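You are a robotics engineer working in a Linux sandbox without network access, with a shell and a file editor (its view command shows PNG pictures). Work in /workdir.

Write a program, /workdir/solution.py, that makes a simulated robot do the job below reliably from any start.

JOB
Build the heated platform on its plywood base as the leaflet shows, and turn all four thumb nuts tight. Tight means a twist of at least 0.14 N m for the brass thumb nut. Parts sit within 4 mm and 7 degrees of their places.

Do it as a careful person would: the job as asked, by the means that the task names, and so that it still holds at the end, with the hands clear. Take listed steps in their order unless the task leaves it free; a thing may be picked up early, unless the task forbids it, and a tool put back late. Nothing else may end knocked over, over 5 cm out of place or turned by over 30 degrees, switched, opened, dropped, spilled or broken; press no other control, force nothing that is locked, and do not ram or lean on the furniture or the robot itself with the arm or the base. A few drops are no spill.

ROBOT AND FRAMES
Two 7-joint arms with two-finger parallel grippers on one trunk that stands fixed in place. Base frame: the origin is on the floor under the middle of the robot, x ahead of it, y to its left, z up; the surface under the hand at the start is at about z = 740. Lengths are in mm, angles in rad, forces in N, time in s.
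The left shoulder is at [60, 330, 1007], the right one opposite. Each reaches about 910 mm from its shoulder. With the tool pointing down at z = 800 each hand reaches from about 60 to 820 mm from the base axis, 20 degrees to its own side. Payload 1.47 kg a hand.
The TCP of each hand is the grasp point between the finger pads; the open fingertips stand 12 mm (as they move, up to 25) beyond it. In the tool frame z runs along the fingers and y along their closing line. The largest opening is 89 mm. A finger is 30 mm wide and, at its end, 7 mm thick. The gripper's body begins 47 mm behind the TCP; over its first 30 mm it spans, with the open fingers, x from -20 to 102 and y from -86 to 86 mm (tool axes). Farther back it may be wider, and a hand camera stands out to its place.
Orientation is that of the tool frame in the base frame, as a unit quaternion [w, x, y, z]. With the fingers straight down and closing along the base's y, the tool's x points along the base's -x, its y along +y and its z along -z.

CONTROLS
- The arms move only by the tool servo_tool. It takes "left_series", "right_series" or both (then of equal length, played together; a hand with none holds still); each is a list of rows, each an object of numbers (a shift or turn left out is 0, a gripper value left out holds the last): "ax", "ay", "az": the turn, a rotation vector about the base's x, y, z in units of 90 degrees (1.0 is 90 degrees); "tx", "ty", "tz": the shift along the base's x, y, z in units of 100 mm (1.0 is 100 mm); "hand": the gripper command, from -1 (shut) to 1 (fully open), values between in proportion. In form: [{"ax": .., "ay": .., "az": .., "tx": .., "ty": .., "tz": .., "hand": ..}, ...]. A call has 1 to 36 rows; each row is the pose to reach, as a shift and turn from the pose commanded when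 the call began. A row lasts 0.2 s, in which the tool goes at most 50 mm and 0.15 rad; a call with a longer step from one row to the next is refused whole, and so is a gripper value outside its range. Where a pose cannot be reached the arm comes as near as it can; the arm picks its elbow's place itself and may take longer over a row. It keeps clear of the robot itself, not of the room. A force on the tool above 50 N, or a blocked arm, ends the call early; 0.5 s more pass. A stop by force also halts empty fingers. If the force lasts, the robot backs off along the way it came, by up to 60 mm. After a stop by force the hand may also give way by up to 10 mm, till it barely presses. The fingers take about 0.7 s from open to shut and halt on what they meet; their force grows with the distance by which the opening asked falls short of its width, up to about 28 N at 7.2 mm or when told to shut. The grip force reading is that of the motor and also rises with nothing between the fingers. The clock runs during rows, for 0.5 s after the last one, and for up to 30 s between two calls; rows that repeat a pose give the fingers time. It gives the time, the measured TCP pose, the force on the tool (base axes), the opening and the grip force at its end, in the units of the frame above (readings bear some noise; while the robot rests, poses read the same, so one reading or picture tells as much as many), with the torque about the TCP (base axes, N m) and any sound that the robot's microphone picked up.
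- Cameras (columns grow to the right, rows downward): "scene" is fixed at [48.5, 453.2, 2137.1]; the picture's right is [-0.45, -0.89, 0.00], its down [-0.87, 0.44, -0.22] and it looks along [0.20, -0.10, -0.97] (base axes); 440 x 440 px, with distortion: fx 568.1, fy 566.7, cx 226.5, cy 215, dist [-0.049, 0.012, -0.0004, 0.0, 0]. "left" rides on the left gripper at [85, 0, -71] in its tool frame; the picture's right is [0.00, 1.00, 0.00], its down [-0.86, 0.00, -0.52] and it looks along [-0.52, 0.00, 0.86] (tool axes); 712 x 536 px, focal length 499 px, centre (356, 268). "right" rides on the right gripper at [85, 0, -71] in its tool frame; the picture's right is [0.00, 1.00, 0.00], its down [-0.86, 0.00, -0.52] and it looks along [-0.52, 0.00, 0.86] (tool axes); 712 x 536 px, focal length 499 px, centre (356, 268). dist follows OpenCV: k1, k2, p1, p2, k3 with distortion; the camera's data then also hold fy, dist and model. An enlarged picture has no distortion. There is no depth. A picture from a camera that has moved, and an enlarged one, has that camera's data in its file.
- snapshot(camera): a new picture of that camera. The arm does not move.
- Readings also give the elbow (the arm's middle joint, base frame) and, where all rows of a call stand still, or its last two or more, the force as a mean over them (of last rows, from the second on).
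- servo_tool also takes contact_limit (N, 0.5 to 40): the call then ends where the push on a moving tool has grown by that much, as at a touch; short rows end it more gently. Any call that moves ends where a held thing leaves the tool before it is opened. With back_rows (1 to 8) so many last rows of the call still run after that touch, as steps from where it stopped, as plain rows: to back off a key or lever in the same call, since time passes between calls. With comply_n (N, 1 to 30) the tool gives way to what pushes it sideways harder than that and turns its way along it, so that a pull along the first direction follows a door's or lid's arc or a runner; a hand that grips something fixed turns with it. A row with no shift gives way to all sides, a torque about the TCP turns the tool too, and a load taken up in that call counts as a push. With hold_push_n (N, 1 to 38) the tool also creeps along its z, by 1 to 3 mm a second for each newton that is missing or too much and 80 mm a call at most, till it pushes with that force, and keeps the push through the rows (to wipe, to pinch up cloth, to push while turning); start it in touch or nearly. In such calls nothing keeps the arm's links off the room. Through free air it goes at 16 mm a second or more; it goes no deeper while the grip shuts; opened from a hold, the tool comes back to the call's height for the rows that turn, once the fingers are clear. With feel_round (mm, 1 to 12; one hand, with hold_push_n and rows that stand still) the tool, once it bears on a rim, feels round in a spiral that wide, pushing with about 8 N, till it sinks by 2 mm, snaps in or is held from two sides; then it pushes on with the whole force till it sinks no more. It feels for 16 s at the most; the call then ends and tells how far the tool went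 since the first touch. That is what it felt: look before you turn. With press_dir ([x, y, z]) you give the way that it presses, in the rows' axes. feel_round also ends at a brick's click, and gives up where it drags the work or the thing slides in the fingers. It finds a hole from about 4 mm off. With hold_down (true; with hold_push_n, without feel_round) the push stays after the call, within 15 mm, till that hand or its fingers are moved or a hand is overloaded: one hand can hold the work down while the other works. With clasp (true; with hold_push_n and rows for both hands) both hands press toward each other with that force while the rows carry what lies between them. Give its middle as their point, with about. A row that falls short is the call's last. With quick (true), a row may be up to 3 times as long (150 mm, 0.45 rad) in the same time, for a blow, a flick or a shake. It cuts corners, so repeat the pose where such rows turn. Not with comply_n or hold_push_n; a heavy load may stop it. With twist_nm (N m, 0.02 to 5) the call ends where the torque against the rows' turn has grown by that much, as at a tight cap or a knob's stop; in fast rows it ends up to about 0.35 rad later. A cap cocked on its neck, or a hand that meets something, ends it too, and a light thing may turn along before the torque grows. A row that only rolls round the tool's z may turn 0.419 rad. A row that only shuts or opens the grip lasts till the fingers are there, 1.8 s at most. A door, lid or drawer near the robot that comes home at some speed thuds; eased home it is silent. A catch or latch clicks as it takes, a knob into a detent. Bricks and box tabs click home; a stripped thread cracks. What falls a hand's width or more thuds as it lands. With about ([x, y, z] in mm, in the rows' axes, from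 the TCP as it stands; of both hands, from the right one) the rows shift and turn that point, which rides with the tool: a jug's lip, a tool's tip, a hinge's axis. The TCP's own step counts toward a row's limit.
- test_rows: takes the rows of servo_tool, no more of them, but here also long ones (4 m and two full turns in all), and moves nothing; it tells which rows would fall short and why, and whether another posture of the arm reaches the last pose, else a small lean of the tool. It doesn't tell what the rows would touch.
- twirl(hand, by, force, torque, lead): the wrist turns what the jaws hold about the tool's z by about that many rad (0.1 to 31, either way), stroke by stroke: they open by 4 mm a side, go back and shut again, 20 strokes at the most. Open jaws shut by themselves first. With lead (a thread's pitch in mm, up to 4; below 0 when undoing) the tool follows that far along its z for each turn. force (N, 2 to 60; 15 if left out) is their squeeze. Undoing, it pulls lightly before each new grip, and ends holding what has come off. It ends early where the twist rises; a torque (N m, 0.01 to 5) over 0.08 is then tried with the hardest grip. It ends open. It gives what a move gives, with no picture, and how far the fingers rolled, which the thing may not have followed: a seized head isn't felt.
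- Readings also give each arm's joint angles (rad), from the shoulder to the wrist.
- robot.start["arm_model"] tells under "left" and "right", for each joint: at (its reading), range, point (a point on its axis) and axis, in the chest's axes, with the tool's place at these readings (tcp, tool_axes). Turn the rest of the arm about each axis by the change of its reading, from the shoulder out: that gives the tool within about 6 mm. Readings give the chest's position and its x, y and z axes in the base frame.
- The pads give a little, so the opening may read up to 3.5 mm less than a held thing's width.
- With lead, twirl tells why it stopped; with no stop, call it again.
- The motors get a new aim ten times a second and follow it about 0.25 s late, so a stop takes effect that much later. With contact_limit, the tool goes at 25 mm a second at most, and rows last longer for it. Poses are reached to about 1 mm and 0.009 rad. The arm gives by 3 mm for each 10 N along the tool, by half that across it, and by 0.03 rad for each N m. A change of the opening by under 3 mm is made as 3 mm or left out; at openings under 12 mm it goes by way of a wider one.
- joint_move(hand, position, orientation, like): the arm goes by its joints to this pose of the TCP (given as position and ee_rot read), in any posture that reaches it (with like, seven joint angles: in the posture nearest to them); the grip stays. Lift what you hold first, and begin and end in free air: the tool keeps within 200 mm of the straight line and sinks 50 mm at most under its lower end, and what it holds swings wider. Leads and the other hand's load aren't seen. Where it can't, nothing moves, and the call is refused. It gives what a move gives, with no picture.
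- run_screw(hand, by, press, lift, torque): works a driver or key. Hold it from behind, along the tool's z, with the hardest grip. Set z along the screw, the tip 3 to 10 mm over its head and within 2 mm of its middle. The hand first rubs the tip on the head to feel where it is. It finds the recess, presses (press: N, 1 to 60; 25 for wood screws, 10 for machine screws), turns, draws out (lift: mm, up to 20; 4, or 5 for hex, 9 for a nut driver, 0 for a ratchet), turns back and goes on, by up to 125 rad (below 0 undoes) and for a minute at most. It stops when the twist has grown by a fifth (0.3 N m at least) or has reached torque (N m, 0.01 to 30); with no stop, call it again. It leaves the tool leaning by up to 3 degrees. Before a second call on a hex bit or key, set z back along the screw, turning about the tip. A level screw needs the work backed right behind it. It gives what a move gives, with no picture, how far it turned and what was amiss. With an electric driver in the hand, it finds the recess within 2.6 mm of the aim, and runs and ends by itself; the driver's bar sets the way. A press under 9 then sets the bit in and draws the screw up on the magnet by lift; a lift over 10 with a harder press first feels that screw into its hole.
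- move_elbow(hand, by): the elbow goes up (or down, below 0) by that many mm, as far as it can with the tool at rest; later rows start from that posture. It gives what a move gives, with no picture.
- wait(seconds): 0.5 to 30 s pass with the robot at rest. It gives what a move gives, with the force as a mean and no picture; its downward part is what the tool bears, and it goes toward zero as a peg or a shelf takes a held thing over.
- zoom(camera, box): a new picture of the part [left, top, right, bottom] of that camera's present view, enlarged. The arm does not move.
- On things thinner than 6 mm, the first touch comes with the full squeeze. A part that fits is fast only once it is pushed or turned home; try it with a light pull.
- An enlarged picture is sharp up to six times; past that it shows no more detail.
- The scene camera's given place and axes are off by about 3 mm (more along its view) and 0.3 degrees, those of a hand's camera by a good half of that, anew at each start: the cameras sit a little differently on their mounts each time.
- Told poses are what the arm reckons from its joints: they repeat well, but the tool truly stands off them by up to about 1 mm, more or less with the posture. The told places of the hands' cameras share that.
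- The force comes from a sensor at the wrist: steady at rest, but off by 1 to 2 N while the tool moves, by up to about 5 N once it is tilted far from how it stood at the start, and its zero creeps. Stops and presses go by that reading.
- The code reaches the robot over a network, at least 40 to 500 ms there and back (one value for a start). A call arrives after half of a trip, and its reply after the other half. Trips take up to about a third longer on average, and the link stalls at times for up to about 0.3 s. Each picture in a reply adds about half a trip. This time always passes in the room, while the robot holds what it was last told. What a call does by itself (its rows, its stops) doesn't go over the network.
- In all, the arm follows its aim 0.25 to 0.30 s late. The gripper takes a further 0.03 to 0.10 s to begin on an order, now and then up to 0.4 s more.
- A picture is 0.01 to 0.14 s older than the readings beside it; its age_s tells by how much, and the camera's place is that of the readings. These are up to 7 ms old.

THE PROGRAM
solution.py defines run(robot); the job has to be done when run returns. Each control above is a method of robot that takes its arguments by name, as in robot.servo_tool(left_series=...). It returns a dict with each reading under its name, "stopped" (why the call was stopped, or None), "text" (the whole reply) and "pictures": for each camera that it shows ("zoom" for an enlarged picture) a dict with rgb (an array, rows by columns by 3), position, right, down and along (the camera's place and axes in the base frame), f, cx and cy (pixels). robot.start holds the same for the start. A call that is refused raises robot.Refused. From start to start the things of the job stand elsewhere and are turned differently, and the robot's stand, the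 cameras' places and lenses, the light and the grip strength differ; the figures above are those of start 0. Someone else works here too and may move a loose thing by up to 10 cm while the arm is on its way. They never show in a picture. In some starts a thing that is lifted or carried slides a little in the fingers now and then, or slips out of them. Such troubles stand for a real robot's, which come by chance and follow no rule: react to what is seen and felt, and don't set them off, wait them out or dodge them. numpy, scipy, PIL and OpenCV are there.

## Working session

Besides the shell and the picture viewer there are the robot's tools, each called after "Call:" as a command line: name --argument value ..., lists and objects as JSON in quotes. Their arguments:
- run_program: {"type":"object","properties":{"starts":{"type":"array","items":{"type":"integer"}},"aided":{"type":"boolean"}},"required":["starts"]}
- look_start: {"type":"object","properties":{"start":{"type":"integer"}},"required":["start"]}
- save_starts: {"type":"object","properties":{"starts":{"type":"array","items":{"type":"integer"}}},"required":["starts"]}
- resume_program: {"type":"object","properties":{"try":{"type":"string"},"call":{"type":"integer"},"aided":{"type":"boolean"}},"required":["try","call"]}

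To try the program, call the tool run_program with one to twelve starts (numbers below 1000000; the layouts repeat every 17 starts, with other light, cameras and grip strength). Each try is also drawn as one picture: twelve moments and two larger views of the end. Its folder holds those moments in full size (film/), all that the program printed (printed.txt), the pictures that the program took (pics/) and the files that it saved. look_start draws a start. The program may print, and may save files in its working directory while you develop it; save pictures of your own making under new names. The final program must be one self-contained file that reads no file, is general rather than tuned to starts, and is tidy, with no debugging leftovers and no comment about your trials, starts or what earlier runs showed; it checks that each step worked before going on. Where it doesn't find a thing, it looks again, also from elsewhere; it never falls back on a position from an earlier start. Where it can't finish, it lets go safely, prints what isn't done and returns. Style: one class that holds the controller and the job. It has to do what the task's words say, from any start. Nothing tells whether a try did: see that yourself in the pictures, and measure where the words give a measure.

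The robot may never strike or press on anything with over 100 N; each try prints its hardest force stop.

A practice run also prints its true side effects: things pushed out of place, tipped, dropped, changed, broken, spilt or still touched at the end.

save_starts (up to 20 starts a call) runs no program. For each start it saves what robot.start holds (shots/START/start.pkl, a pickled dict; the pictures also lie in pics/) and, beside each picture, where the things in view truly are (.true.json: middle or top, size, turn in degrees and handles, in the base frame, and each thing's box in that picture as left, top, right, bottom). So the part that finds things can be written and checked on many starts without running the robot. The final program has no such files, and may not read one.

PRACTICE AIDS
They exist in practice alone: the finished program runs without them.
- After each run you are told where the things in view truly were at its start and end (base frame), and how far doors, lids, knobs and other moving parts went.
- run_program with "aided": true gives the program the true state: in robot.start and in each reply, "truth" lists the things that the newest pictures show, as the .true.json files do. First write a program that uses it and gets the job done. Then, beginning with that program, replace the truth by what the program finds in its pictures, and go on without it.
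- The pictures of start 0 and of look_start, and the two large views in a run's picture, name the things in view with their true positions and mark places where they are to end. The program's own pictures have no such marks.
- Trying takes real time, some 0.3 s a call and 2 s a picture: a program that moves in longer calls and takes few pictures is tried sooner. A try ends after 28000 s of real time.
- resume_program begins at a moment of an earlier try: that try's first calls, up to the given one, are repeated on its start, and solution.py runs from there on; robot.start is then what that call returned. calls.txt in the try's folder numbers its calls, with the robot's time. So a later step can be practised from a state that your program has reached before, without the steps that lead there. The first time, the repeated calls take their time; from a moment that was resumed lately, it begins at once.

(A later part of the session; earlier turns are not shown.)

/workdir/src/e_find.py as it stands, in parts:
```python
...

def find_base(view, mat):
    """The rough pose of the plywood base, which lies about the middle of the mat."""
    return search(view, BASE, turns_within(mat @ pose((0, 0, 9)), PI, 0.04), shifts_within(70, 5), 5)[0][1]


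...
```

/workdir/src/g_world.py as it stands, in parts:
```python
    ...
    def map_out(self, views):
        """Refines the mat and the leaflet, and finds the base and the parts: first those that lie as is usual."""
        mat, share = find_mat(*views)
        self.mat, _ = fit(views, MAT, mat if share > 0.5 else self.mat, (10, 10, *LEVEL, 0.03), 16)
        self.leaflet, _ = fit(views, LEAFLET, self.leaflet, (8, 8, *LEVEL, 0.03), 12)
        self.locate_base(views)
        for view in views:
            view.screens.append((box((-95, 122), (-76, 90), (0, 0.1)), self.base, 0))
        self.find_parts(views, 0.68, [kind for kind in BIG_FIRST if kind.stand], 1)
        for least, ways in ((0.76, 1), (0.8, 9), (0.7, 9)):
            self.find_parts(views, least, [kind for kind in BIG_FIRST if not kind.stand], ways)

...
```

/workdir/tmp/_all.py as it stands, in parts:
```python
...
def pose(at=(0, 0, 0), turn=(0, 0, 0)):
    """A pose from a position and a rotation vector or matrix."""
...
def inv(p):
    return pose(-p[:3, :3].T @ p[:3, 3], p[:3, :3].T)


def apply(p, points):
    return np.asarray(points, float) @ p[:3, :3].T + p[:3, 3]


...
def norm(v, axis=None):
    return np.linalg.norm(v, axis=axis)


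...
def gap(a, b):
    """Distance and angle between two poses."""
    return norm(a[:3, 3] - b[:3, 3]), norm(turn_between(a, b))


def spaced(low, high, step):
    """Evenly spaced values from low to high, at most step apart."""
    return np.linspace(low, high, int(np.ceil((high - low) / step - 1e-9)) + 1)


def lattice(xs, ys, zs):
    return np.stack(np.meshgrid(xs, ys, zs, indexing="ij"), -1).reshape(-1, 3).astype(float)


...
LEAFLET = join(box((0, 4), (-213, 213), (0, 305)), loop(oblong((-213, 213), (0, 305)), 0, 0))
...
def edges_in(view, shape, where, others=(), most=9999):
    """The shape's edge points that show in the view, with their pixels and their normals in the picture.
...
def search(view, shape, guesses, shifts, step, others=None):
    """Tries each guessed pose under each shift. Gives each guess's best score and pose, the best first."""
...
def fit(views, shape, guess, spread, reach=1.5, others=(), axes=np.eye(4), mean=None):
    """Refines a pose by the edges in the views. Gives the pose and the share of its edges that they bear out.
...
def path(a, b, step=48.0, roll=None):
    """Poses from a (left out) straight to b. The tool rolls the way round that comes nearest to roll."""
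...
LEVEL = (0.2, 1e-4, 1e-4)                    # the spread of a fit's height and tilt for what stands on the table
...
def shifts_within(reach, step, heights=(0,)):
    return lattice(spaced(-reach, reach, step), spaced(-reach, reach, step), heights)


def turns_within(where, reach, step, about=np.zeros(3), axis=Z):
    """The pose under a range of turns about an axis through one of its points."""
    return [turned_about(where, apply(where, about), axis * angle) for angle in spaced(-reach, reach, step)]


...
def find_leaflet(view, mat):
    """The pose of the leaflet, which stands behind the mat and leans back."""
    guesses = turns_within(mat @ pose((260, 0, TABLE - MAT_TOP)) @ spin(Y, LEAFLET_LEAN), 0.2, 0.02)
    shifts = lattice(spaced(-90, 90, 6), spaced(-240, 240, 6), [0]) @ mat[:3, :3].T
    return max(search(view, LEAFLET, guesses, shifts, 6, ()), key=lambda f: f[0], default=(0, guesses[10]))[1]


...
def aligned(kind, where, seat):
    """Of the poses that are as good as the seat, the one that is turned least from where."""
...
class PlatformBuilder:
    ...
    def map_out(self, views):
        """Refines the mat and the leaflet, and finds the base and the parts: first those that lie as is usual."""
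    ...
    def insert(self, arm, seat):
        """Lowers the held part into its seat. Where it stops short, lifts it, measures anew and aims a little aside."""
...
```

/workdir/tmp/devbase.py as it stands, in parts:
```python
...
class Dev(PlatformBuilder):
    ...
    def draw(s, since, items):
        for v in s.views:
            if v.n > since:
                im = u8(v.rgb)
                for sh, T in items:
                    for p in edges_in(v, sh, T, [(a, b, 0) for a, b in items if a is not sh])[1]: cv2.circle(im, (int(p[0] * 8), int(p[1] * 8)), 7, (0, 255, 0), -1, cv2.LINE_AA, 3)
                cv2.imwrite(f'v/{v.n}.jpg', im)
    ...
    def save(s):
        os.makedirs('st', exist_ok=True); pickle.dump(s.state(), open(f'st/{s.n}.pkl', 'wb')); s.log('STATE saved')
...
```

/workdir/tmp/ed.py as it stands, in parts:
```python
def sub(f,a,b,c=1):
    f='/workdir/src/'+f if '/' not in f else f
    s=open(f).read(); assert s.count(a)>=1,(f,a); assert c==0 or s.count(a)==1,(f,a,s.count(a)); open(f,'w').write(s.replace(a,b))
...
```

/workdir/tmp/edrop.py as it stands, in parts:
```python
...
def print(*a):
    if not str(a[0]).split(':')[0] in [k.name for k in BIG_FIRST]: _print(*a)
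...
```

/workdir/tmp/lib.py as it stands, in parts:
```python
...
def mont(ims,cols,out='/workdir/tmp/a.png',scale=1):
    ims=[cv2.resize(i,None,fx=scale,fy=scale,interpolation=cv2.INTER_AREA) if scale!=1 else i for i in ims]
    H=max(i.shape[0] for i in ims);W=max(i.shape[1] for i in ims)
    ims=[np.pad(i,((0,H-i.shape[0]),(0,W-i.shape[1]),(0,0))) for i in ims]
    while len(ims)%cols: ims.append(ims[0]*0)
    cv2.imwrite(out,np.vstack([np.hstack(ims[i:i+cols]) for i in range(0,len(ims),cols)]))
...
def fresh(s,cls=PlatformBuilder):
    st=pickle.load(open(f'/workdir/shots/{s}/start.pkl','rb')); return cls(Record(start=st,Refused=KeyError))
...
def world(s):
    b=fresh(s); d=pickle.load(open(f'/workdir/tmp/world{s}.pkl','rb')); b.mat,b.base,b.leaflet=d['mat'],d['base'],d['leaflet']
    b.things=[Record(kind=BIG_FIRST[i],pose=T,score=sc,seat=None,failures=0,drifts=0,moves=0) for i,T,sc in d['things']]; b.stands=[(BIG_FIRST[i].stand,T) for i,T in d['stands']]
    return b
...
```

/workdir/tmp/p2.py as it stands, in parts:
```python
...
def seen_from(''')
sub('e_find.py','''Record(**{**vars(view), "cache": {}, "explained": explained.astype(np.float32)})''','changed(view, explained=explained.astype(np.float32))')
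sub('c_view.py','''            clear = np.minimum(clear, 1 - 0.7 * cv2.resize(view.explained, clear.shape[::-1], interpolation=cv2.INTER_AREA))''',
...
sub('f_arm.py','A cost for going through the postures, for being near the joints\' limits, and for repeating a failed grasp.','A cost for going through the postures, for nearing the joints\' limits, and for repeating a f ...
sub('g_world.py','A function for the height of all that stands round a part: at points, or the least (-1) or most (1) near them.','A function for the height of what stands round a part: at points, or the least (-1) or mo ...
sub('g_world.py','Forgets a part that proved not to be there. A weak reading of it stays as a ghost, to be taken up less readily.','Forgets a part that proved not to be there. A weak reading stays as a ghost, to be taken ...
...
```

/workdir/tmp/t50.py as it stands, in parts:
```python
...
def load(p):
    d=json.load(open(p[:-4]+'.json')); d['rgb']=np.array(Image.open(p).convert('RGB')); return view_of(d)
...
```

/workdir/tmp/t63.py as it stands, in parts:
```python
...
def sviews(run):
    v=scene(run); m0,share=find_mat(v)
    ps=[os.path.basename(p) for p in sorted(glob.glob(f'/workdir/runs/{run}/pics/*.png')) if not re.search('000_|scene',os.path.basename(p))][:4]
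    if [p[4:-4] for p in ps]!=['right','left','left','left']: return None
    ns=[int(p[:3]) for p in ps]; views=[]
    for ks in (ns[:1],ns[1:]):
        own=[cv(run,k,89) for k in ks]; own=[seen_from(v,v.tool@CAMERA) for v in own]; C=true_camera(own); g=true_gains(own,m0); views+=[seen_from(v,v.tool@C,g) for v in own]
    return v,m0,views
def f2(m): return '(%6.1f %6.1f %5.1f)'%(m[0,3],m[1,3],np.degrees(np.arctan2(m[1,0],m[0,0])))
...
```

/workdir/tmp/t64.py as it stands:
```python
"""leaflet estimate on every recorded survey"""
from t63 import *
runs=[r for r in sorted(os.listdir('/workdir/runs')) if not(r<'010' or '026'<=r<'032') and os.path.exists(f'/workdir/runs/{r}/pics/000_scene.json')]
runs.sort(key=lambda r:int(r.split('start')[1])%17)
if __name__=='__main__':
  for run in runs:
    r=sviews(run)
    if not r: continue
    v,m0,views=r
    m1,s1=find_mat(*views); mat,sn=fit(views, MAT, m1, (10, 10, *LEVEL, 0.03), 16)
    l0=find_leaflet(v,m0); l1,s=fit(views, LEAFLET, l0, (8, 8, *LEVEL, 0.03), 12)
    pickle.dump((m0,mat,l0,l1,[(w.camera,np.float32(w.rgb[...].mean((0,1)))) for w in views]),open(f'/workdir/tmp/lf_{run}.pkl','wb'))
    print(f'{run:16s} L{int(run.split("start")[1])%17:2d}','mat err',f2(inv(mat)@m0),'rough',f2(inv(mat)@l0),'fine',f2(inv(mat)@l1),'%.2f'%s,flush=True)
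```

```bash
cd /workdir && cat > tmp/t65.py <<'EOF'
"""leaflet: search in the hand views"""
from t64 import *
ims=[]
for run in runs:
    if not os.path.exists(f'/workdir/tmp/lf_{run}.pkl'): continue
    m0,mat,l0,l1,_=pickle.load(open(f'/workdir/tmp/lf_{run}.pkl','rb'))
    v,m0,views=sviews(run); t0=time.time()
    turns,shifts=turns_within(l0,0.06,0.015),shifts_within(39,3)
    guesses=[l0]+[w for view in views for _,w in search(view,LEAFLET,turns,shifts,3,())[:1]]
    fits=[fit(views,LEAFLET,g,(8,8,*LEVEL,0.03),12) for g in guesses]
    n=[sum(len(edges_in(w,LEAFLET,f[0])[0]) for w in views) for f in fits]
    l2,s2=max(fits,key=lambda f:f[1])
    print(f'{run:16s} L{int(run.split("start")[1])%17:2d}','old',f2(inv(mat)@l1),'%.2f'%fits[0][1],'new',f2(inv(mat)@l2),'%.2f'%s2,n,np.round([f[1] for f in fits],2),'%.1fs'%(time.time()-t0),'DIFF' if gap(l1,l2)[0]>4 else '',flush=True)
    if gap(l1,l2)[0]>4 or s2<0.6:
        k=np.argsort([-len(edges_in(w,LEAFLET,l2)[0]) for w in views])[:2]
        for w in [v]+[views[i] for i in k]:
            im=draw(w,[(LEAFLET,l1)],col=(0,0,255)); im=draw(w,[(LEAFLET,l2)],im); 
            if w is not v: im=im[:,-300:]
            im=cv2.resize(im,None,fx=400/im.shape[0],fy=400/im.shape[0]); cv2.putText(im,run,(5,15),0,0.5,(0,255,255),1); ims.append(im)
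rows=[np.hstack(ims[i:i+3]) for i in range(0,len(ims),3)]
for k in range(0,len(rows),10): mont(rows[k:k+10],2,f'/workdir/tmp/lf{k//10}.png')
EOF
cd tmp && OMP_NUM_THREADS=1 timeout 570 python3 t65.py
```

```text
010_start0       L 0 old ( 241.4  -13.5  -1.5) 0.41 new ( 227.6   -4.9  -3.8) 0.95 [180, 187, 169, 174, 188] [0.41 0.84 0.26 0.82 0.95] 0.6s DIFF
017_start17      L 0 old ( 224.4   -4.1  -3.5) 0.96 new ( 227.6   -5.2  -3.6) 0.97 [160, 180, 151, 166, 160] [0.96 0.47 0.97 0.86 0.96] 0.6s 
023_start136     L 0 old ( 237.1    3.5  -4.0) 0.80 new ( 226.1   -4.7  -3.1) 0.85 [130, 143, 146, 164] [0.8  0.82 0.73 0.85] 0.4s DIFF
032_start221     L 0 old ( 228.4   -4.5  -3.7) 0.97 new ( 228.4   -4.5  -3.7) 0.97 [163, 163, 160, 158, 163] [0.97 0.97 0.38 0.84 0.97] 0.5s 
011_start18      L 1 old ( 202.8   58.1   0.6) 0.94 new ( 205.8   63.7   0.6) 0.97 [161, 161, 161, 162] [0.94 0.96 0.96 0.97] 0.4s DIFF
015_start35      L 1 old ( 202.1   62.1   0.4) 0.95 new ( 205.1   61.6   0.4) 0.96 [164, 164, 163, 163] [0.95 0.95 0.9  0.96] 0.4s 
016_start35      L 1 old ( 202.1   62.8   0.4) 0.97 new ( 205.1   62.2   0.4) 0.98 [163, 164, 164, 163] [0.97 0.95 0.98 0.98] 0.4s 
024_start205     L 1 old ( 213.8   72.9   0.4) 0.91 new ( 205.4   63.9   0.4) 0.95 [160, 162, 159, 161] [0.91 0.55 0.92 0.95] 0.4s DIFF
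032_start222     L 1 old ( 204.2   58.2   1.0) 0.92 new ( 205.9   63.8   0.6) 0.97 [165, 165, 165, 165] [0.92 0.97 0.97 0.97] 0.4s DIFF
015_start36      L 2 old ( 221.2 -106.1   0.2) 0.57 new ( 218.0 -112.4   2.1) 0.96 [161, 160, 160, 162] [0.57 0.95 0.96 0.96] 0.4s DIFF
024_start206     L 2 old ( 222.5 -100.7   3.5) 0.43 new ( 218.4 -114.5   2.2) 0.75 [145, 153, 165, 164] [0.43 0.52 0.75 0.65] 0.5s DIFF
033_start223     L 2 old ( 217.1 -109.9   1.8) 0.86 new ( 217.1 -109.9   1.8) 0.86 [162, 162, 162, 164] [0.86 0.85 0.85 0.76] 0.5s 
010_start3       L 3 old ( 241.1   29.3   4.8) 0.98 new ( 241.1   29.3   4.8) 0.98 [110, 113, 133, 125] [0.98 0.56 0.96 0.37] 0.4s 
017_start20      L 3 old ( 252.0   26.0   4.5) 0.28 new ( 231.4   31.0   4.8) 0.99 [112, 138, 161, 161] [0.28 0.57 0.99 0.5 ] 0.4s DIFF
023_start105     L 3 old ( 239.0   35.1   5.1) 0.92 new ( 232.5   31.2   5.0) 1.00 [37, 72, 82] [0.92 1.   0.86] 0.3s DIFF
032_start224     L 3 old ( 231.0   31.1   4.9) 0.97 new ( 231.0   31.1   4.9) 0.97 [142, 142, 141, 157] [0.97 0.97 0.93 0.87] 0.4s 
033_start90817   L 3 old ( 238.5   47.4   4.8) 0.91 new ( 232.2   40.3   5.0) 0.94 [119, 117, 131, 140] [0.91 0.56 0.94 0.46] 0.4s DIFF
010_start4       L 4 old ( 233.9  -76.8   2.0) 0.94 new ( 233.9  -76.8   2.0) 0.94 [139, 177, 118, 139] [0.94 0.19 0.42 0.94] 0.4s 
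018_start55      L 4 old ( 242.8  -73.1   2.0) 0.93 new ( 232.8  -68.8   2.0) 0.95 [162, 179, 176, 176] [0.93 0.95 0.93 0.93] 0.5s DIFF
032_start225     L 4 old ( 250.0  -55.2   4.6) 0.37 new ( 233.9  -30.7   1.7) 0.73 [121, 167, 159] [0.37 0.73 0.36] 0.3s DIFF
011_start22      L 5 old ( 224.7   54.3   3.8) 0.95 new ( 228.1   53.7   3.8) 0.98 [174, 174, 175, 174] [0.95 0.98 0.98 0.98] 0.4s 
016_start39      L 5 old ( 228.3   46.8   3.9) 0.98 new ( 228.3   46.8   3.9) 0.98 [169, 169, 167, 168] [0.98 0.98 0.97 0.68] 0.3s 
024_start209     L 5 old ( 227.3   53.6   4.4) 0.96 new ( 229.3   48.2   4.1) 0.98 [161, 155, 153, 161] [0.96 0.98 0.96 0.96] 0.3s DIFF
032_start226     L 5 old ( 236.7   55.7   4.0) 0.92 new ( 228.7   48.7   4.0) 0.98 [138, 118, 167, 164] [0.92 0.43 0.98 0.93] 0.3s DIFF
033_start877001  L 5 old ( 225.6   49.2   3.9) 0.97 new ( 228.7   48.7   4.0) 0.98 [167, 165, 165, 167] [0.97 0.98 0.98 0.97] 0.4s 
016_start40      L 6 old ( 188.6   15.7   3.5) 0.18 new ( 212.2   13.4   1.0) 0.96 [156, 203, 163, 159, 160] [0.18 0.71 0.75 0.96 0.94] 0.4s DIFF
025_start210     L 6 old ( 208.9   10.4   1.0) 0.84 new ( 212.0   13.9   1.0) 0.91 [173, 176, 173, 173, 172] [0.84 0.49 0.9  0.91 0.88] 0.3s DIFF
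032_start227     L 6 old ( 231.6   47.7   2.1) 0.23 new ( 211.7   52.4   1.0) 0.83 [148, 153, 157, 157] [0.23 0.3  0.83 0.49] 0.3s DIFF
015_start41      L 7 old ( 221.7  -31.1   2.0) 0.77 new ( 220.6  -42.4   2.5) 0.91 [177, 177, 175, 175] [0.77 0.77 0.74 0.91] 0.3s DIFF
024_start211     L 7 old ( 223.0  -40.7   1.9) 0.93 new ( 223.0  -40.7   1.9) 0.93 [178, 177, 180, 180] [0.93 0.84 0.88 0.88] 0.3s 
032_start228     L 7 old ( 222.8  -32.8   1.8) 0.90 new ( 231.3  -49.7   2.2) 0.91 [164, 174, 147, 164, 164] [0.9  0.87 0.91 0.89 0.89] 0.4s DIFF
010_start8       L 8 old ( 232.8 -101.7   1.6) 0.95 new ( 224.9 -100.9   1.9) 0.99 [149, 161, 165, 165] [0.95 0.54 0.99 0.9 ] 0.3s DIFF
017_start25      L 8 old ( 233.0 -104.5   2.5) 0.86 new ( 222.4  -98.1   2.1) 0.93 [152, 165, 165, 165] [0.86 0.93 0.91 0.7 ] 0.4s DIFF
025_start212     L 8 old ( 233.4 -101.4   2.6) 0.88 new ( 233.4 -101.4   2.6) 0.88 [152, 187, 171, 171] [0.88 0.84 0.77 0.77] 0.3s 
033_start229     L 8 old ( 224.1  -92.4   1.9) 0.81 new ( 224.4  -96.5   1.9) 0.90 [177, 176, 175, 177] [0.81 0.9  0.85 0.84] 0.3s DIFF
018_start60      L 9 old ( 234.8  -26.8  -2.5) 0.87 new ( 224.4  -61.6  -2.5) 0.95 [146, 167, 128, 164, 172] [0.87 0.95 0.36 0.8  0.83] 0.4s DIFF
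032_start230     L 9 old ( 232.4  -56.6  -2.7) 0.93 new ( 222.9  -62.9  -2.7) 0.98 [116, 150, 151, 143] [0.93 0.98 0.78 0.85] 0.3s DIFF
033_start4242    L 9 old ( 220.9  -75.2  -2.6) 0.89 new ( 220.9  -75.2  -2.6) 0.89 [160, 166, 166, 165] [0.89 0.83 0.84 0.78] 0.3s 
017_start27      L10 old ( 226.4 -103.2  -0.7) 0.48 new ( 222.2 -102.7   0.8) 0.99 [162, 162, 162, 162] [0.48 0.88 0.99 0.99] 0.3s DIFF
025_start214     L10 old ( 228.2 -104.1   0.5) 0.76 new ( 221.0 -103.5   0.4) 0.99 [170, 171, 169, 169] [0.76 0.76 0.99 0.63] 0.3s DIFF
033_start231     L10 old ( 221.1 -103.8   1.4) 0.57 new ( 221.1  -98.2   0.5) 0.98 [161, 163, 162, 161] [0.57 0.57 0.53 0.98] 0.3s DIFF
014_start28      L11 old ( 225.3   17.1  -5.3) 0.94 new ( 228.3   16.1  -5.4) 0.98 [160, 161, 158, 158, 160] [0.94 0.8  0.97 0.98 0.94] 0.4s 
019_start79      L11 old ( 227.2   13.4  -5.1) 0.87 new ( 227.2   13.4  -5.1) 0.87 [171, 166, 170, 168, 168] [0.87 0.61 0.66 0.77 0.77] 0.5s 
025_start215     L11 old ( 219.9   16.6  -3.0) 0.39 new ( 228.2   16.7  -5.5) 0.96 [178, 178, 161, 171, 166] [0.39 0.37 0.96 0.83 0.93] 0.3s DIFF
033_start232     L11 old ( 236.9   23.1  -5.0) 0.80 new ( 230.4   55.2  -5.0) 0.84 [142, 149, 149, 152] [0.8  0.81 0.83 0.84] 0.3s DIFF
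033_start712345  L11 old ( 225.6   16.9  -5.4) 0.95 new ( 228.7   16.0  -5.5) 0.99 [141, 141, 134, 152, 142] [0.95 0.95 0.99 0.74 0.81] 0.5s 
011_start12      L12 old ( 215.9  -68.5   3.8) 0.78 new ( 216.8  -72.2   3.9) 0.92 [184, 184, 183, 178] [0.78 0.92 0.78 0.76] 0.3s 
018_start63      L12 old ( 224.3  -80.6   2.3) 0.53 new ( 219.2  -72.3   3.7) 0.93 [170, 182, 157, 177] [0.53 0.81 0.39 0.93] 0.3s DIFF
023_start131     L12 old ( 218.1  -72.5   4.1) 0.58 new ( 216.7  -72.3   3.6) 0.88 [184, 184, 184, 184] [0.58 0.88 0.88 0.88] 0.3s 
025_start216     L12 old ( 215.8  -67.4   3.7) 0.94 new ( 216.1  -72.8   3.7) 0.97 [160, 159, 159, 160] [0.94 0.97 0.81 0.94] 0.3s DIFF
032_start233     L12 old ( 230.2  -43.0   7.1) 0.28 new ( 218.4  -72.5   3.8) 0.93 [158, 180, 180] [0.28 0.93 0.93] 0.2s DIFF
014_start30      L13 old ( 230.1  -12.8   1.0) 0.96 new ( 233.8  -20.6   1.0) 0.98 [135, 172, 121, 135, 135] [0.96 0.37 0.98 0.98 0.96] 0.4s DIFF
019_start81      L13 old ( 233.1  -15.3   0.9) 0.87 new ( 233.1  -15.3   0.9) 0.87 [179, 180, 179, 179, 179] [0.87 0.83 0.87 0.87 0.87] 0.4s 
025_start217     L13 old ( 233.4  -14.5   1.0) 0.93 new ( 235.1  -20.8   1.4) 0.96 [150, 182, 131, 145, 155] [0.93 0.38 0.49 0.96 0.94] 0.5s DIFF
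033_start234     L13 old ( 264.3   -2.6   2.0) 0.32 new ( 232.3   42.2   1.0) 0.81 [62, 96, 165] [0.32 0.38 0.81] 0.2s DIFF
011_start31      L14 old ( 236.0    6.1   8.4) 0.90 new ( 236.5    3.0   8.4) 0.93 [163, 111, 162, 165] [0.9  0.56 0.93 0.86] 0.3s 
014_start48      L14 old ( 234.7    5.0   8.0) 0.86 new ( 234.7    5.0   8.0) 0.86 [113, 113, 113, 129] [0.86 0.86 0.86 0.42] 0.2s 
019_start82      L14 old ( 235.0    2.9   8.1) 0.95 new ( 235.0    2.9   8.1) 0.95 [103, 110, 103] [0.95 0.59 0.95] 0.2s 
023_start116     L14 old ( 235.6    4.7   8.4) 0.93 new ( 235.6    4.7   8.4) 0.93 [167, 126, 167, 157] [0.93 0.54 0.93 0.8 ] 0.4s 
025_start218     L14 old ( 234.5    4.2   8.9) 0.78 new ( 235.6    2.4   8.1) 0.88 [109, 106, 106] [0.78 0.88 0.88] 0.2s 
032_start235     L14 old ( 240.9   27.4   8.6) 0.88 new ( 240.9   27.4   8.6) 0.88 [130, 126, 131] [0.88 0.63 0.82] 0.2s 
033_start333333  L14 old ( 234.4    5.3   7.9) 0.88 new ( 236.9    5.0   8.5) 0.96 [99, 101, 101] [0.88 0.96 0.96] 0.2s 
018_start66      L15 old ( 230.7  -51.7  -4.6) 0.42 new ( 223.6  -62.3  -5.6) 0.92 [155, 159, 132, 152, 164] [0.42 0.92 0.33 0.78 0.83] 0.3s DIFF
032_start236     L15 old ( 223.9  -62.8  -5.7) 0.94 new ( 223.9  -62.8  -5.7) 0.94 [148, 148, 147, 148] [0.94 0.94 0.93 0.94] 0.3s 
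014_start33      L16 old ( 229.5    4.5   7.8) 0.88 new ( 230.0   11.8   7.3) 0.96 [168, 165, 167, 165] [0.88 0.77 0.72 0.96] 0.3s DIFF
015_start50      L16 old ( 238.8    6.4   7.2) 0.96 new ( 238.8    6.4   7.2) 0.96 [107, 108, 173, 148] [0.96 0.91 0.92 0.28] 0.2s 
016_start50      L16 old ( 237.5    5.7   5.0) 0.35 new ( 229.6   10.7   7.2) 0.95 [139, 109, 168, 161] [0.35 0.93 0.95 0.31] 0.3s DIFF
019_start67      L16 old ( 233.7    2.2   6.1) 0.46 new ( 229.2   12.7   7.3) 0.89 [167, 169, 169, 156] [0.46 0.89 0.89 0.62] 0.3s DIFF
025_start220     L16 old ( 231.6    3.3   7.3) 0.91 new ( 230.5   11.6   7.3) 0.94 [94, 99, 99, 132] [0.91 0.94 0.94 0.69] 0.2s DIFF
032_start237     L16 old ( 239.6    6.9   4.6) 0.40 new ( 230.2   12.2   7.2) 0.95 [109, 102, 141, 127] [0.4  0.5  0.95 0.29] 0.2s DIFF
033_start500003  L16 old ( 237.4    8.5   7.7) 0.89 new ( 229.0   20.3   7.7) 0.93 [105, 109, 108] [0.89 0.58 0.93] 0.2s DIFF
033_start64021   L16 old ( 214.5    9.7   8.6) 0.31 new ( 227.2   12.8   7.2) 0.94 [162, 104, 106, 127] [0.31 0.77 0.94 0.27] 0.3s DIFF
```

```bash
cd /workdir && python3 - <<'EOF'
import sys; sys.path.insert(0,'tmp')
from ed import *
sub('g_world.py','''        self.leaflet, _ = fit(views, LEAFLET, self.leaflet, (8, 8, *LEVEL, 0.03), 12)
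''','''        self.leaflet = refine_leaflet(views, self.leaflet, self.mat)
''')
sub('e_find.py','''def find_base(view, mat):
''','''def refine_leaflet(views, rough, mat):
    """The leaflet's pose by near views, which tell best how far behind the mat it stands."""
    turns, shifts = turns_within(rough, 0.06, 0.015), lattice(spaced(-39, 39, 3), spaced(-15, 15, 3), [0])
    found = [f for view in views for f in search(view, LEAFLET, turns, shifts @ mat[:3, :3].T, 3, ())[:1]]
    fits = [fit(views, LEAFLET, guess, (8, 8, *LEVEL, 0.03), 12) for _, guess in [(0, rough), *found]]
    return max(fits, key=lambda f: f[1])[0]


def find_base(view, mat):
''')
EOF
cat > tmp/t66.py <<'EOF'
from t64 import *
out={}
for run in runs:
    if not os.path.exists(f'/workdir/tmp/lf_{run}.pkl'): continue
    m0,mat,l0,l1,_=pickle.load(open(f'/workdir/tmp/lf_{run}.pkl','rb'))
    v,m0,views=sviews(run); l2=refine_leaflet(views,l0,mat)
    out.setdefault(int(run.split("start")[1])%17,[]).append(((inv(mat)@l1)[:2,3],(inv(mat)@l2)[:2,3]))
for L,o in out.items():
    o=np.array(o); print(L,'old x',o[:,0,0].round(),'new x',o[:,1,0].round(),'old y',o[:,0,1].round(),'new y',o[:,1,1].round())
EOF
cd tmp && OMP_NUM_THREADS=1 timeout 570 python3 t66.py
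```

```text
0 old x [241. 224. 237. 228.] new x [228. 228. 226. 228.] old y [-13.  -4.   4.  -4.] new y [-5. -5. -5. -4.]
1 old x [203. 202. 202. 214. 204.] new x [206. 205. 205. 205. 206.] old y [58. 62. 63. 73. 58.] new y [64. 62. 62. 57. 64.]
2 old x [221. 222. 217.] new x [218. 218. 217.] old y [-106. -101. -110.] new y [-112. -110. -110.]
3 old x [241. 252. 239. 231. 239.] new x [241. 231. 233. 231. 232.] old y [29. 26. 35. 31. 47.] new y [29. 31. 31. 31. 40.]
4 old x [234. 243. 250.] new x [234. 233. 234.] old y [-77. -73. -55.] new y [-77. -69. -31.]
5 old x [225. 228. 227. 237. 226.] new x [228. 228. 229. 229. 229.] old y [54. 47. 54. 56. 49.] new y [54. 47. 48. 49. 49.]
6 old x [189. 209. 232.] new x [212. 212. 212.] old y [16. 10. 48.] new y [13. 14. 52.]
7 old x [222. 223. 223.] new x [221. 223. 223.] old y [-31. -41. -33.] new y [-42. -41. -33.]
8 old x [233. 233. 233. 224.] new x [225. 222. 233. 224.] old y [-102. -104. -101.  -92.] new y [-101.  -98. -101.  -96.]
9 old x [235. 232. 221.] new x [224. 223. 221.] old y [-27. -57. -75.] new y [-62. -63. -75.]
10 old x [226. 228. 221.] new x [222. 221. 221.] old y [-103. -104. -104.] new y [-103. -103.  -98.]
11 old x [225. 227. 220. 237. 226.] new x [228. 227. 228. 227. 229.] old y [17. 13. 17. 23. 17.] new y [16. 13. 17. 15. 16.]
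12 old x [216. 224. 218. 216. 230.] new x [217. 219. 217. 216. 218.] old y [-68. -81. -73. -67. -43.] new y [-72. -72. -72. -73. -65.]
13 old x [230. 233. 233. 264.] new x [234. 233. 235. 233.] old y [-13. -15. -14.  -3.] new y [-21. -15. -21.  25.]
14 old x [236. 235. 235. 236. 235. 241. 234.] new x [236. 235. 235. 234. 236. 241. 237.] old y [ 6.  5.  3.  5.  4. 27.  5.] new y [ 3.  5.  3.  6.  2. 27.  5.]
15 old x [231. 224.] new x [226. 224.] old y [-52. -63.] new y [-63. -63.]
16 old x [230. 239. 237. 234. 232. 240. 237. 215.] new x [230. 239. 230. 229. 231. 230. 229. 227.] old y [ 4.  6.  6.  2.  3.  7.  8. 10.] new y [12.  6. 11. 13. 12. 12. 20. 13.]
```

```bash
cd /workdir && cat > tmp/t67.py <<'EOF'
"""whole survey on every recorded try against the layout's known poses"""
from t64 import *
for run in runs[int(sys.argv[1])::2]:
    if not os.path.exists(f'/workdir/tmp/lf_{run}.pkl'): continue
    L=int(run.split("start")[1])%17; t0=time.time()
    v,m0,views=sviews(run); b=fresh(L); b.mat=m0; b.leaflet=find_leaflet(v,m0); b.map_out(views); w=world(L); msg=[]
    for t in w.things:
        c=[(norm(apply(o.pose,o.kind.middle)-apply(t.pose,t.kind.middle)),o) for o in b.things if o.kind is t.kind]
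        d,o=min(c,key=lambda c:c[0],default=(999,None))
        if d>4 or gap(aligned(t.kind,o.pose,t.pose),o.pose)[1]>0.15: msg.append(f'{t.kind.name} at {t.pose[:3,3].round()} d={d:.0f} '+(f'got {fp(o.pose)} {o.score:.2f}' if d<50 else ''))
    print(f'{run:16s} L{L:2d} n={len(b.things)}/{len(w.things)} base {gap(b.base,w.base)[0]:.1f} min score {min(t.score for t in b.things):.2f} {time.time()-t0:.0f}s',*msg,flush=True)
EOF
cd tmp && python3 -c "import lib" && (OMP_NUM_THREADS=1 timeout 570 python3 t67.py 0 > t67a.txt 2>&1 & OMP_NUM_THREADS=1 timeout 570 python3 t67.py 1 > t67b.txt 2>&1; wait; cat t67a.txt t67b.txt | sort -k2,3 | cut -c1-330)
```

```text
010_start0       L 0 n=20/20 base 1.4 min score 0.78 32s
010_start3       L 3 n=20/20 base 1.0 min score 0.79 19s
010_start4       L 4 n=20/20 base 1.3 min score 0.78 20s
010_start8       L 8 n=20/20 base 1.5 min score 0.75 34s
017_start17      L 0 n=20/20 base 1.7 min score 0.81 33s
011_start18      L 1 n=20/20 base 2.0 min score 0.79 23s
015_start35      L 1 n=20/20 base 0.7 min score 0.79 22s
016_start35      L 1 n=20/20 base 0.8 min score 0.78 22s
015_start36      L 2 n=19/20 base 2.3 min score 0.80 23s clamp bar at [273. 243. 755.] d=130 
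017_start20      L 3 n=20/20 base 2.1 min score 0.80 18s
018_start55      L 4 n=20/20 base 1.4 min score 0.81 19s
011_start22      L 5 n=20/20 base 2.0 min score 0.81 19s
016_start39      L 5 n=20/20 base 2.1 min score 0.84 17s
016_start40      L 6 n=20/20 base 0.9 min score 0.82 21s
015_start41      L 7 n=20/20 base 2.2 min score 0.78 34s
017_start25      L 8 n=20/20 base 1.7 min score 0.77 30s
018_start60      L 9 n=20/20 base 2.8 min score 0.82 29s
017_start27      L10 n=20/20 base 2.1 min score 0.80 31s
014_start28      L11 n=20/20 base 0.8 min score 0.78 28s
019_start79      L11 n=20/20 base 2.8 min score 0.82 25s
023_start136     L 0 n=20/20 base 1.4 min score 0.78 28s
032_start221     L 0 n=20/20 base 0.9 min score 0.82 29s
024_start205     L 1 n=20/20 base 1.6 min score 0.76 23s
032_start222     L 1 n=20/20 base 1.2 min score 0.79 20s
024_start206     L 2 n=18/20 base 0.8 min score 0.80 22s clamp bar at [273. 243. 755.] d=128  bearing block at [579. 364. 747.] d=156 
033_start223     L 2 n=18/20 base 1.4 min score 0.81 22s clamp bar at [273. 243. 755.] d=130  bearing block at [579. 364. 747.] d=153 
023_start105     L 3 n=20/20 base 2.1 min score 0.78 20s
032_start224     L 3 n=20/20 base 1.0 min score 0.81 20s
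032_start225     L 4 n=20/20 base 1.4 min score 0.81 17s
024_start209     L 5 n=20/20 base 3.2 min score 0.80 19s
032_start226     L 5 n=20/20 base 1.3 min score 0.81 18s
025_start210     L 6 n=20/20 base 1.5 min score 0.79 19s
032_start227     L 6 n=20/20 base 1.9 min score 0.83 19s
024_start211     L 7 n=20/20 base 1.2 min score 0.78 27s bearing block at [680. 609. 750.] d=3 got [676.911 609.473 750.992] r[-178.517  -22.896   -0.008] 0.89
032_start228     L 7 n=20/20 base 1.3 min score 0.80 36s bearing block at [680. 609. 750.] d=3 got [677.193 609.204 751.003] r[-178.568  -22.49    -0.019] 0.90
025_start212     L 8 n=20/20 base 1.7 min score 0.76 35s
033_start229     L 8 n=20/20 base 1.3 min score 0.79 29s
032_start230     L 9 n=20/20 base 3.0 min score 0.77 32s
025_start214     L10 n=20/20 base 1.3 min score 0.80 30s
033_start231     L10 n=20/20 base 1.6 min score 0.82 30s
025_start215     L11 n=20/20 base 0.7 min score 0.81 24s
033_start4242    L 9 n=20/20 base 2.4 min score 0.80 34s
033_start90817   L 3 n=20/20 base 1.5 min score 0.77 19s
033_start877001  L 5 n=20/20 base 1.3 min score 0.78 22s
033_start712345  L11 n=20/20 base 1.3 min score 0.81 23s
```

```bash
cd /workdir && ./mk && cp solution.py tmp/solution_034.py && rm -rf tmp/src_034 && cp -r src tmp/src_034 && awk 'length>120' solution.py | wc -l; python3 -m pyflakes solution.py 2>&1 | head; ls runs/033_start333333/film; cat > tmp/t68.py <<'EOF'
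import sys
from PIL import Image
ims=[]
for r in sys.argv[2:]:
    a=Image.open(f'/workdir/runs/{r}/film.png').convert('RGB'); ims.append(a)
print(ims[0].size)
ims[0].save(sys.argv[1])
EOF
python3 tmp/t68.py tmp/a.png 033_start333333
```

```text
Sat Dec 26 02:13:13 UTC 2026
0
python3.13: No module named pyflakes
00_0s.png
01_84s.png
02_109s.png
03_164s.png
04_240s.png
05_333s.png
06_414s.png
07_585s.png
08_860s.png
09_1154s.png
10_1386s.png
11_1589s.png
(1280, 1000)
```

View /workdir/runs/033_start333333/film.png

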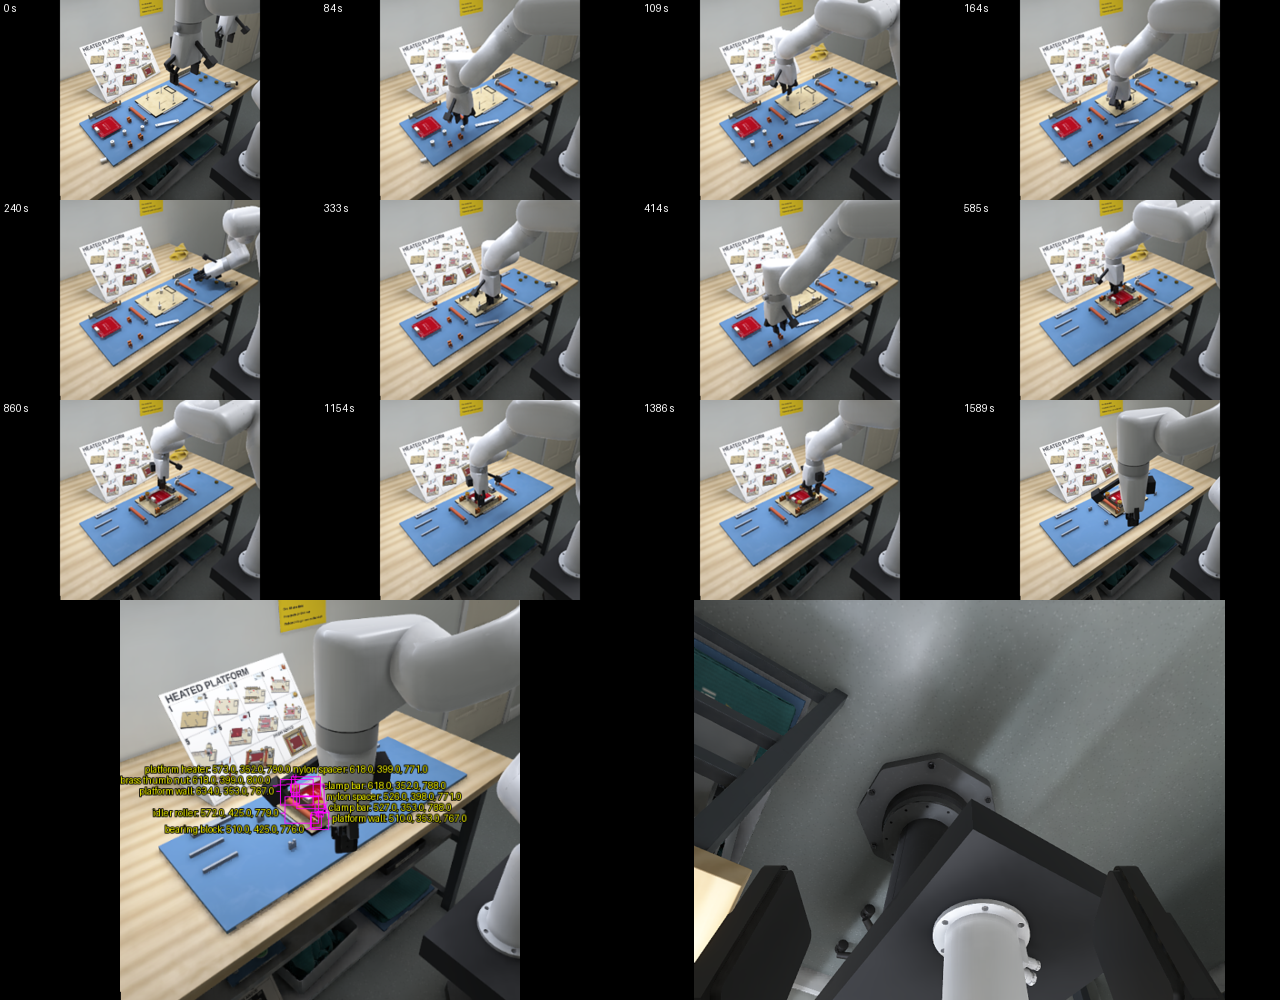

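```bash
cd /workdir && cat > tmp/t69.py <<'EOF'
"""montage of a late whole hand picture of each try of a run"""
import sys,glob
from PIL import Image,ImageDraw
runs=sorted(glob.glob(f'/workdir/runs/{sys.argv[1]}_*')); k=int(sys.argv[2])
W,H=534,402; cols=3; im=Image.new('RGB',(W*cols,H*((len(runs)+cols-1)//cols)))
for i,r in enumerate(runs):
    p=sorted(glob.glob(r+'/pics/*_left.png')+glob.glob(r+'/pics/*_right.png'))[k]
    a=Image.open(p).convert('RGB').resize((W,H)); ImageDraw.Draw(a).text((3,3),r.split('/')[-1]+' '+p.split('/')[-1],fill=(255,255,0)); im.paste(a,(i%cols*W,i//cols*H))
im.save('/workdir/tmp/a.png')
EOF
python3 tmp/t69.py 033 -2; cd tmp; (OMP_NUM_THREADS=1 nohup timeout 1500 python3 - > t67c.txt 2>&1 <<'EOF' &
import re
s=open('t67.py').read().replace("runs[int(sys.argv[1])::2]","[r for r in runs if int(r.split('start')[1])%17>=11]")
exec(s)
EOF
)
```

```text
(no output)
```

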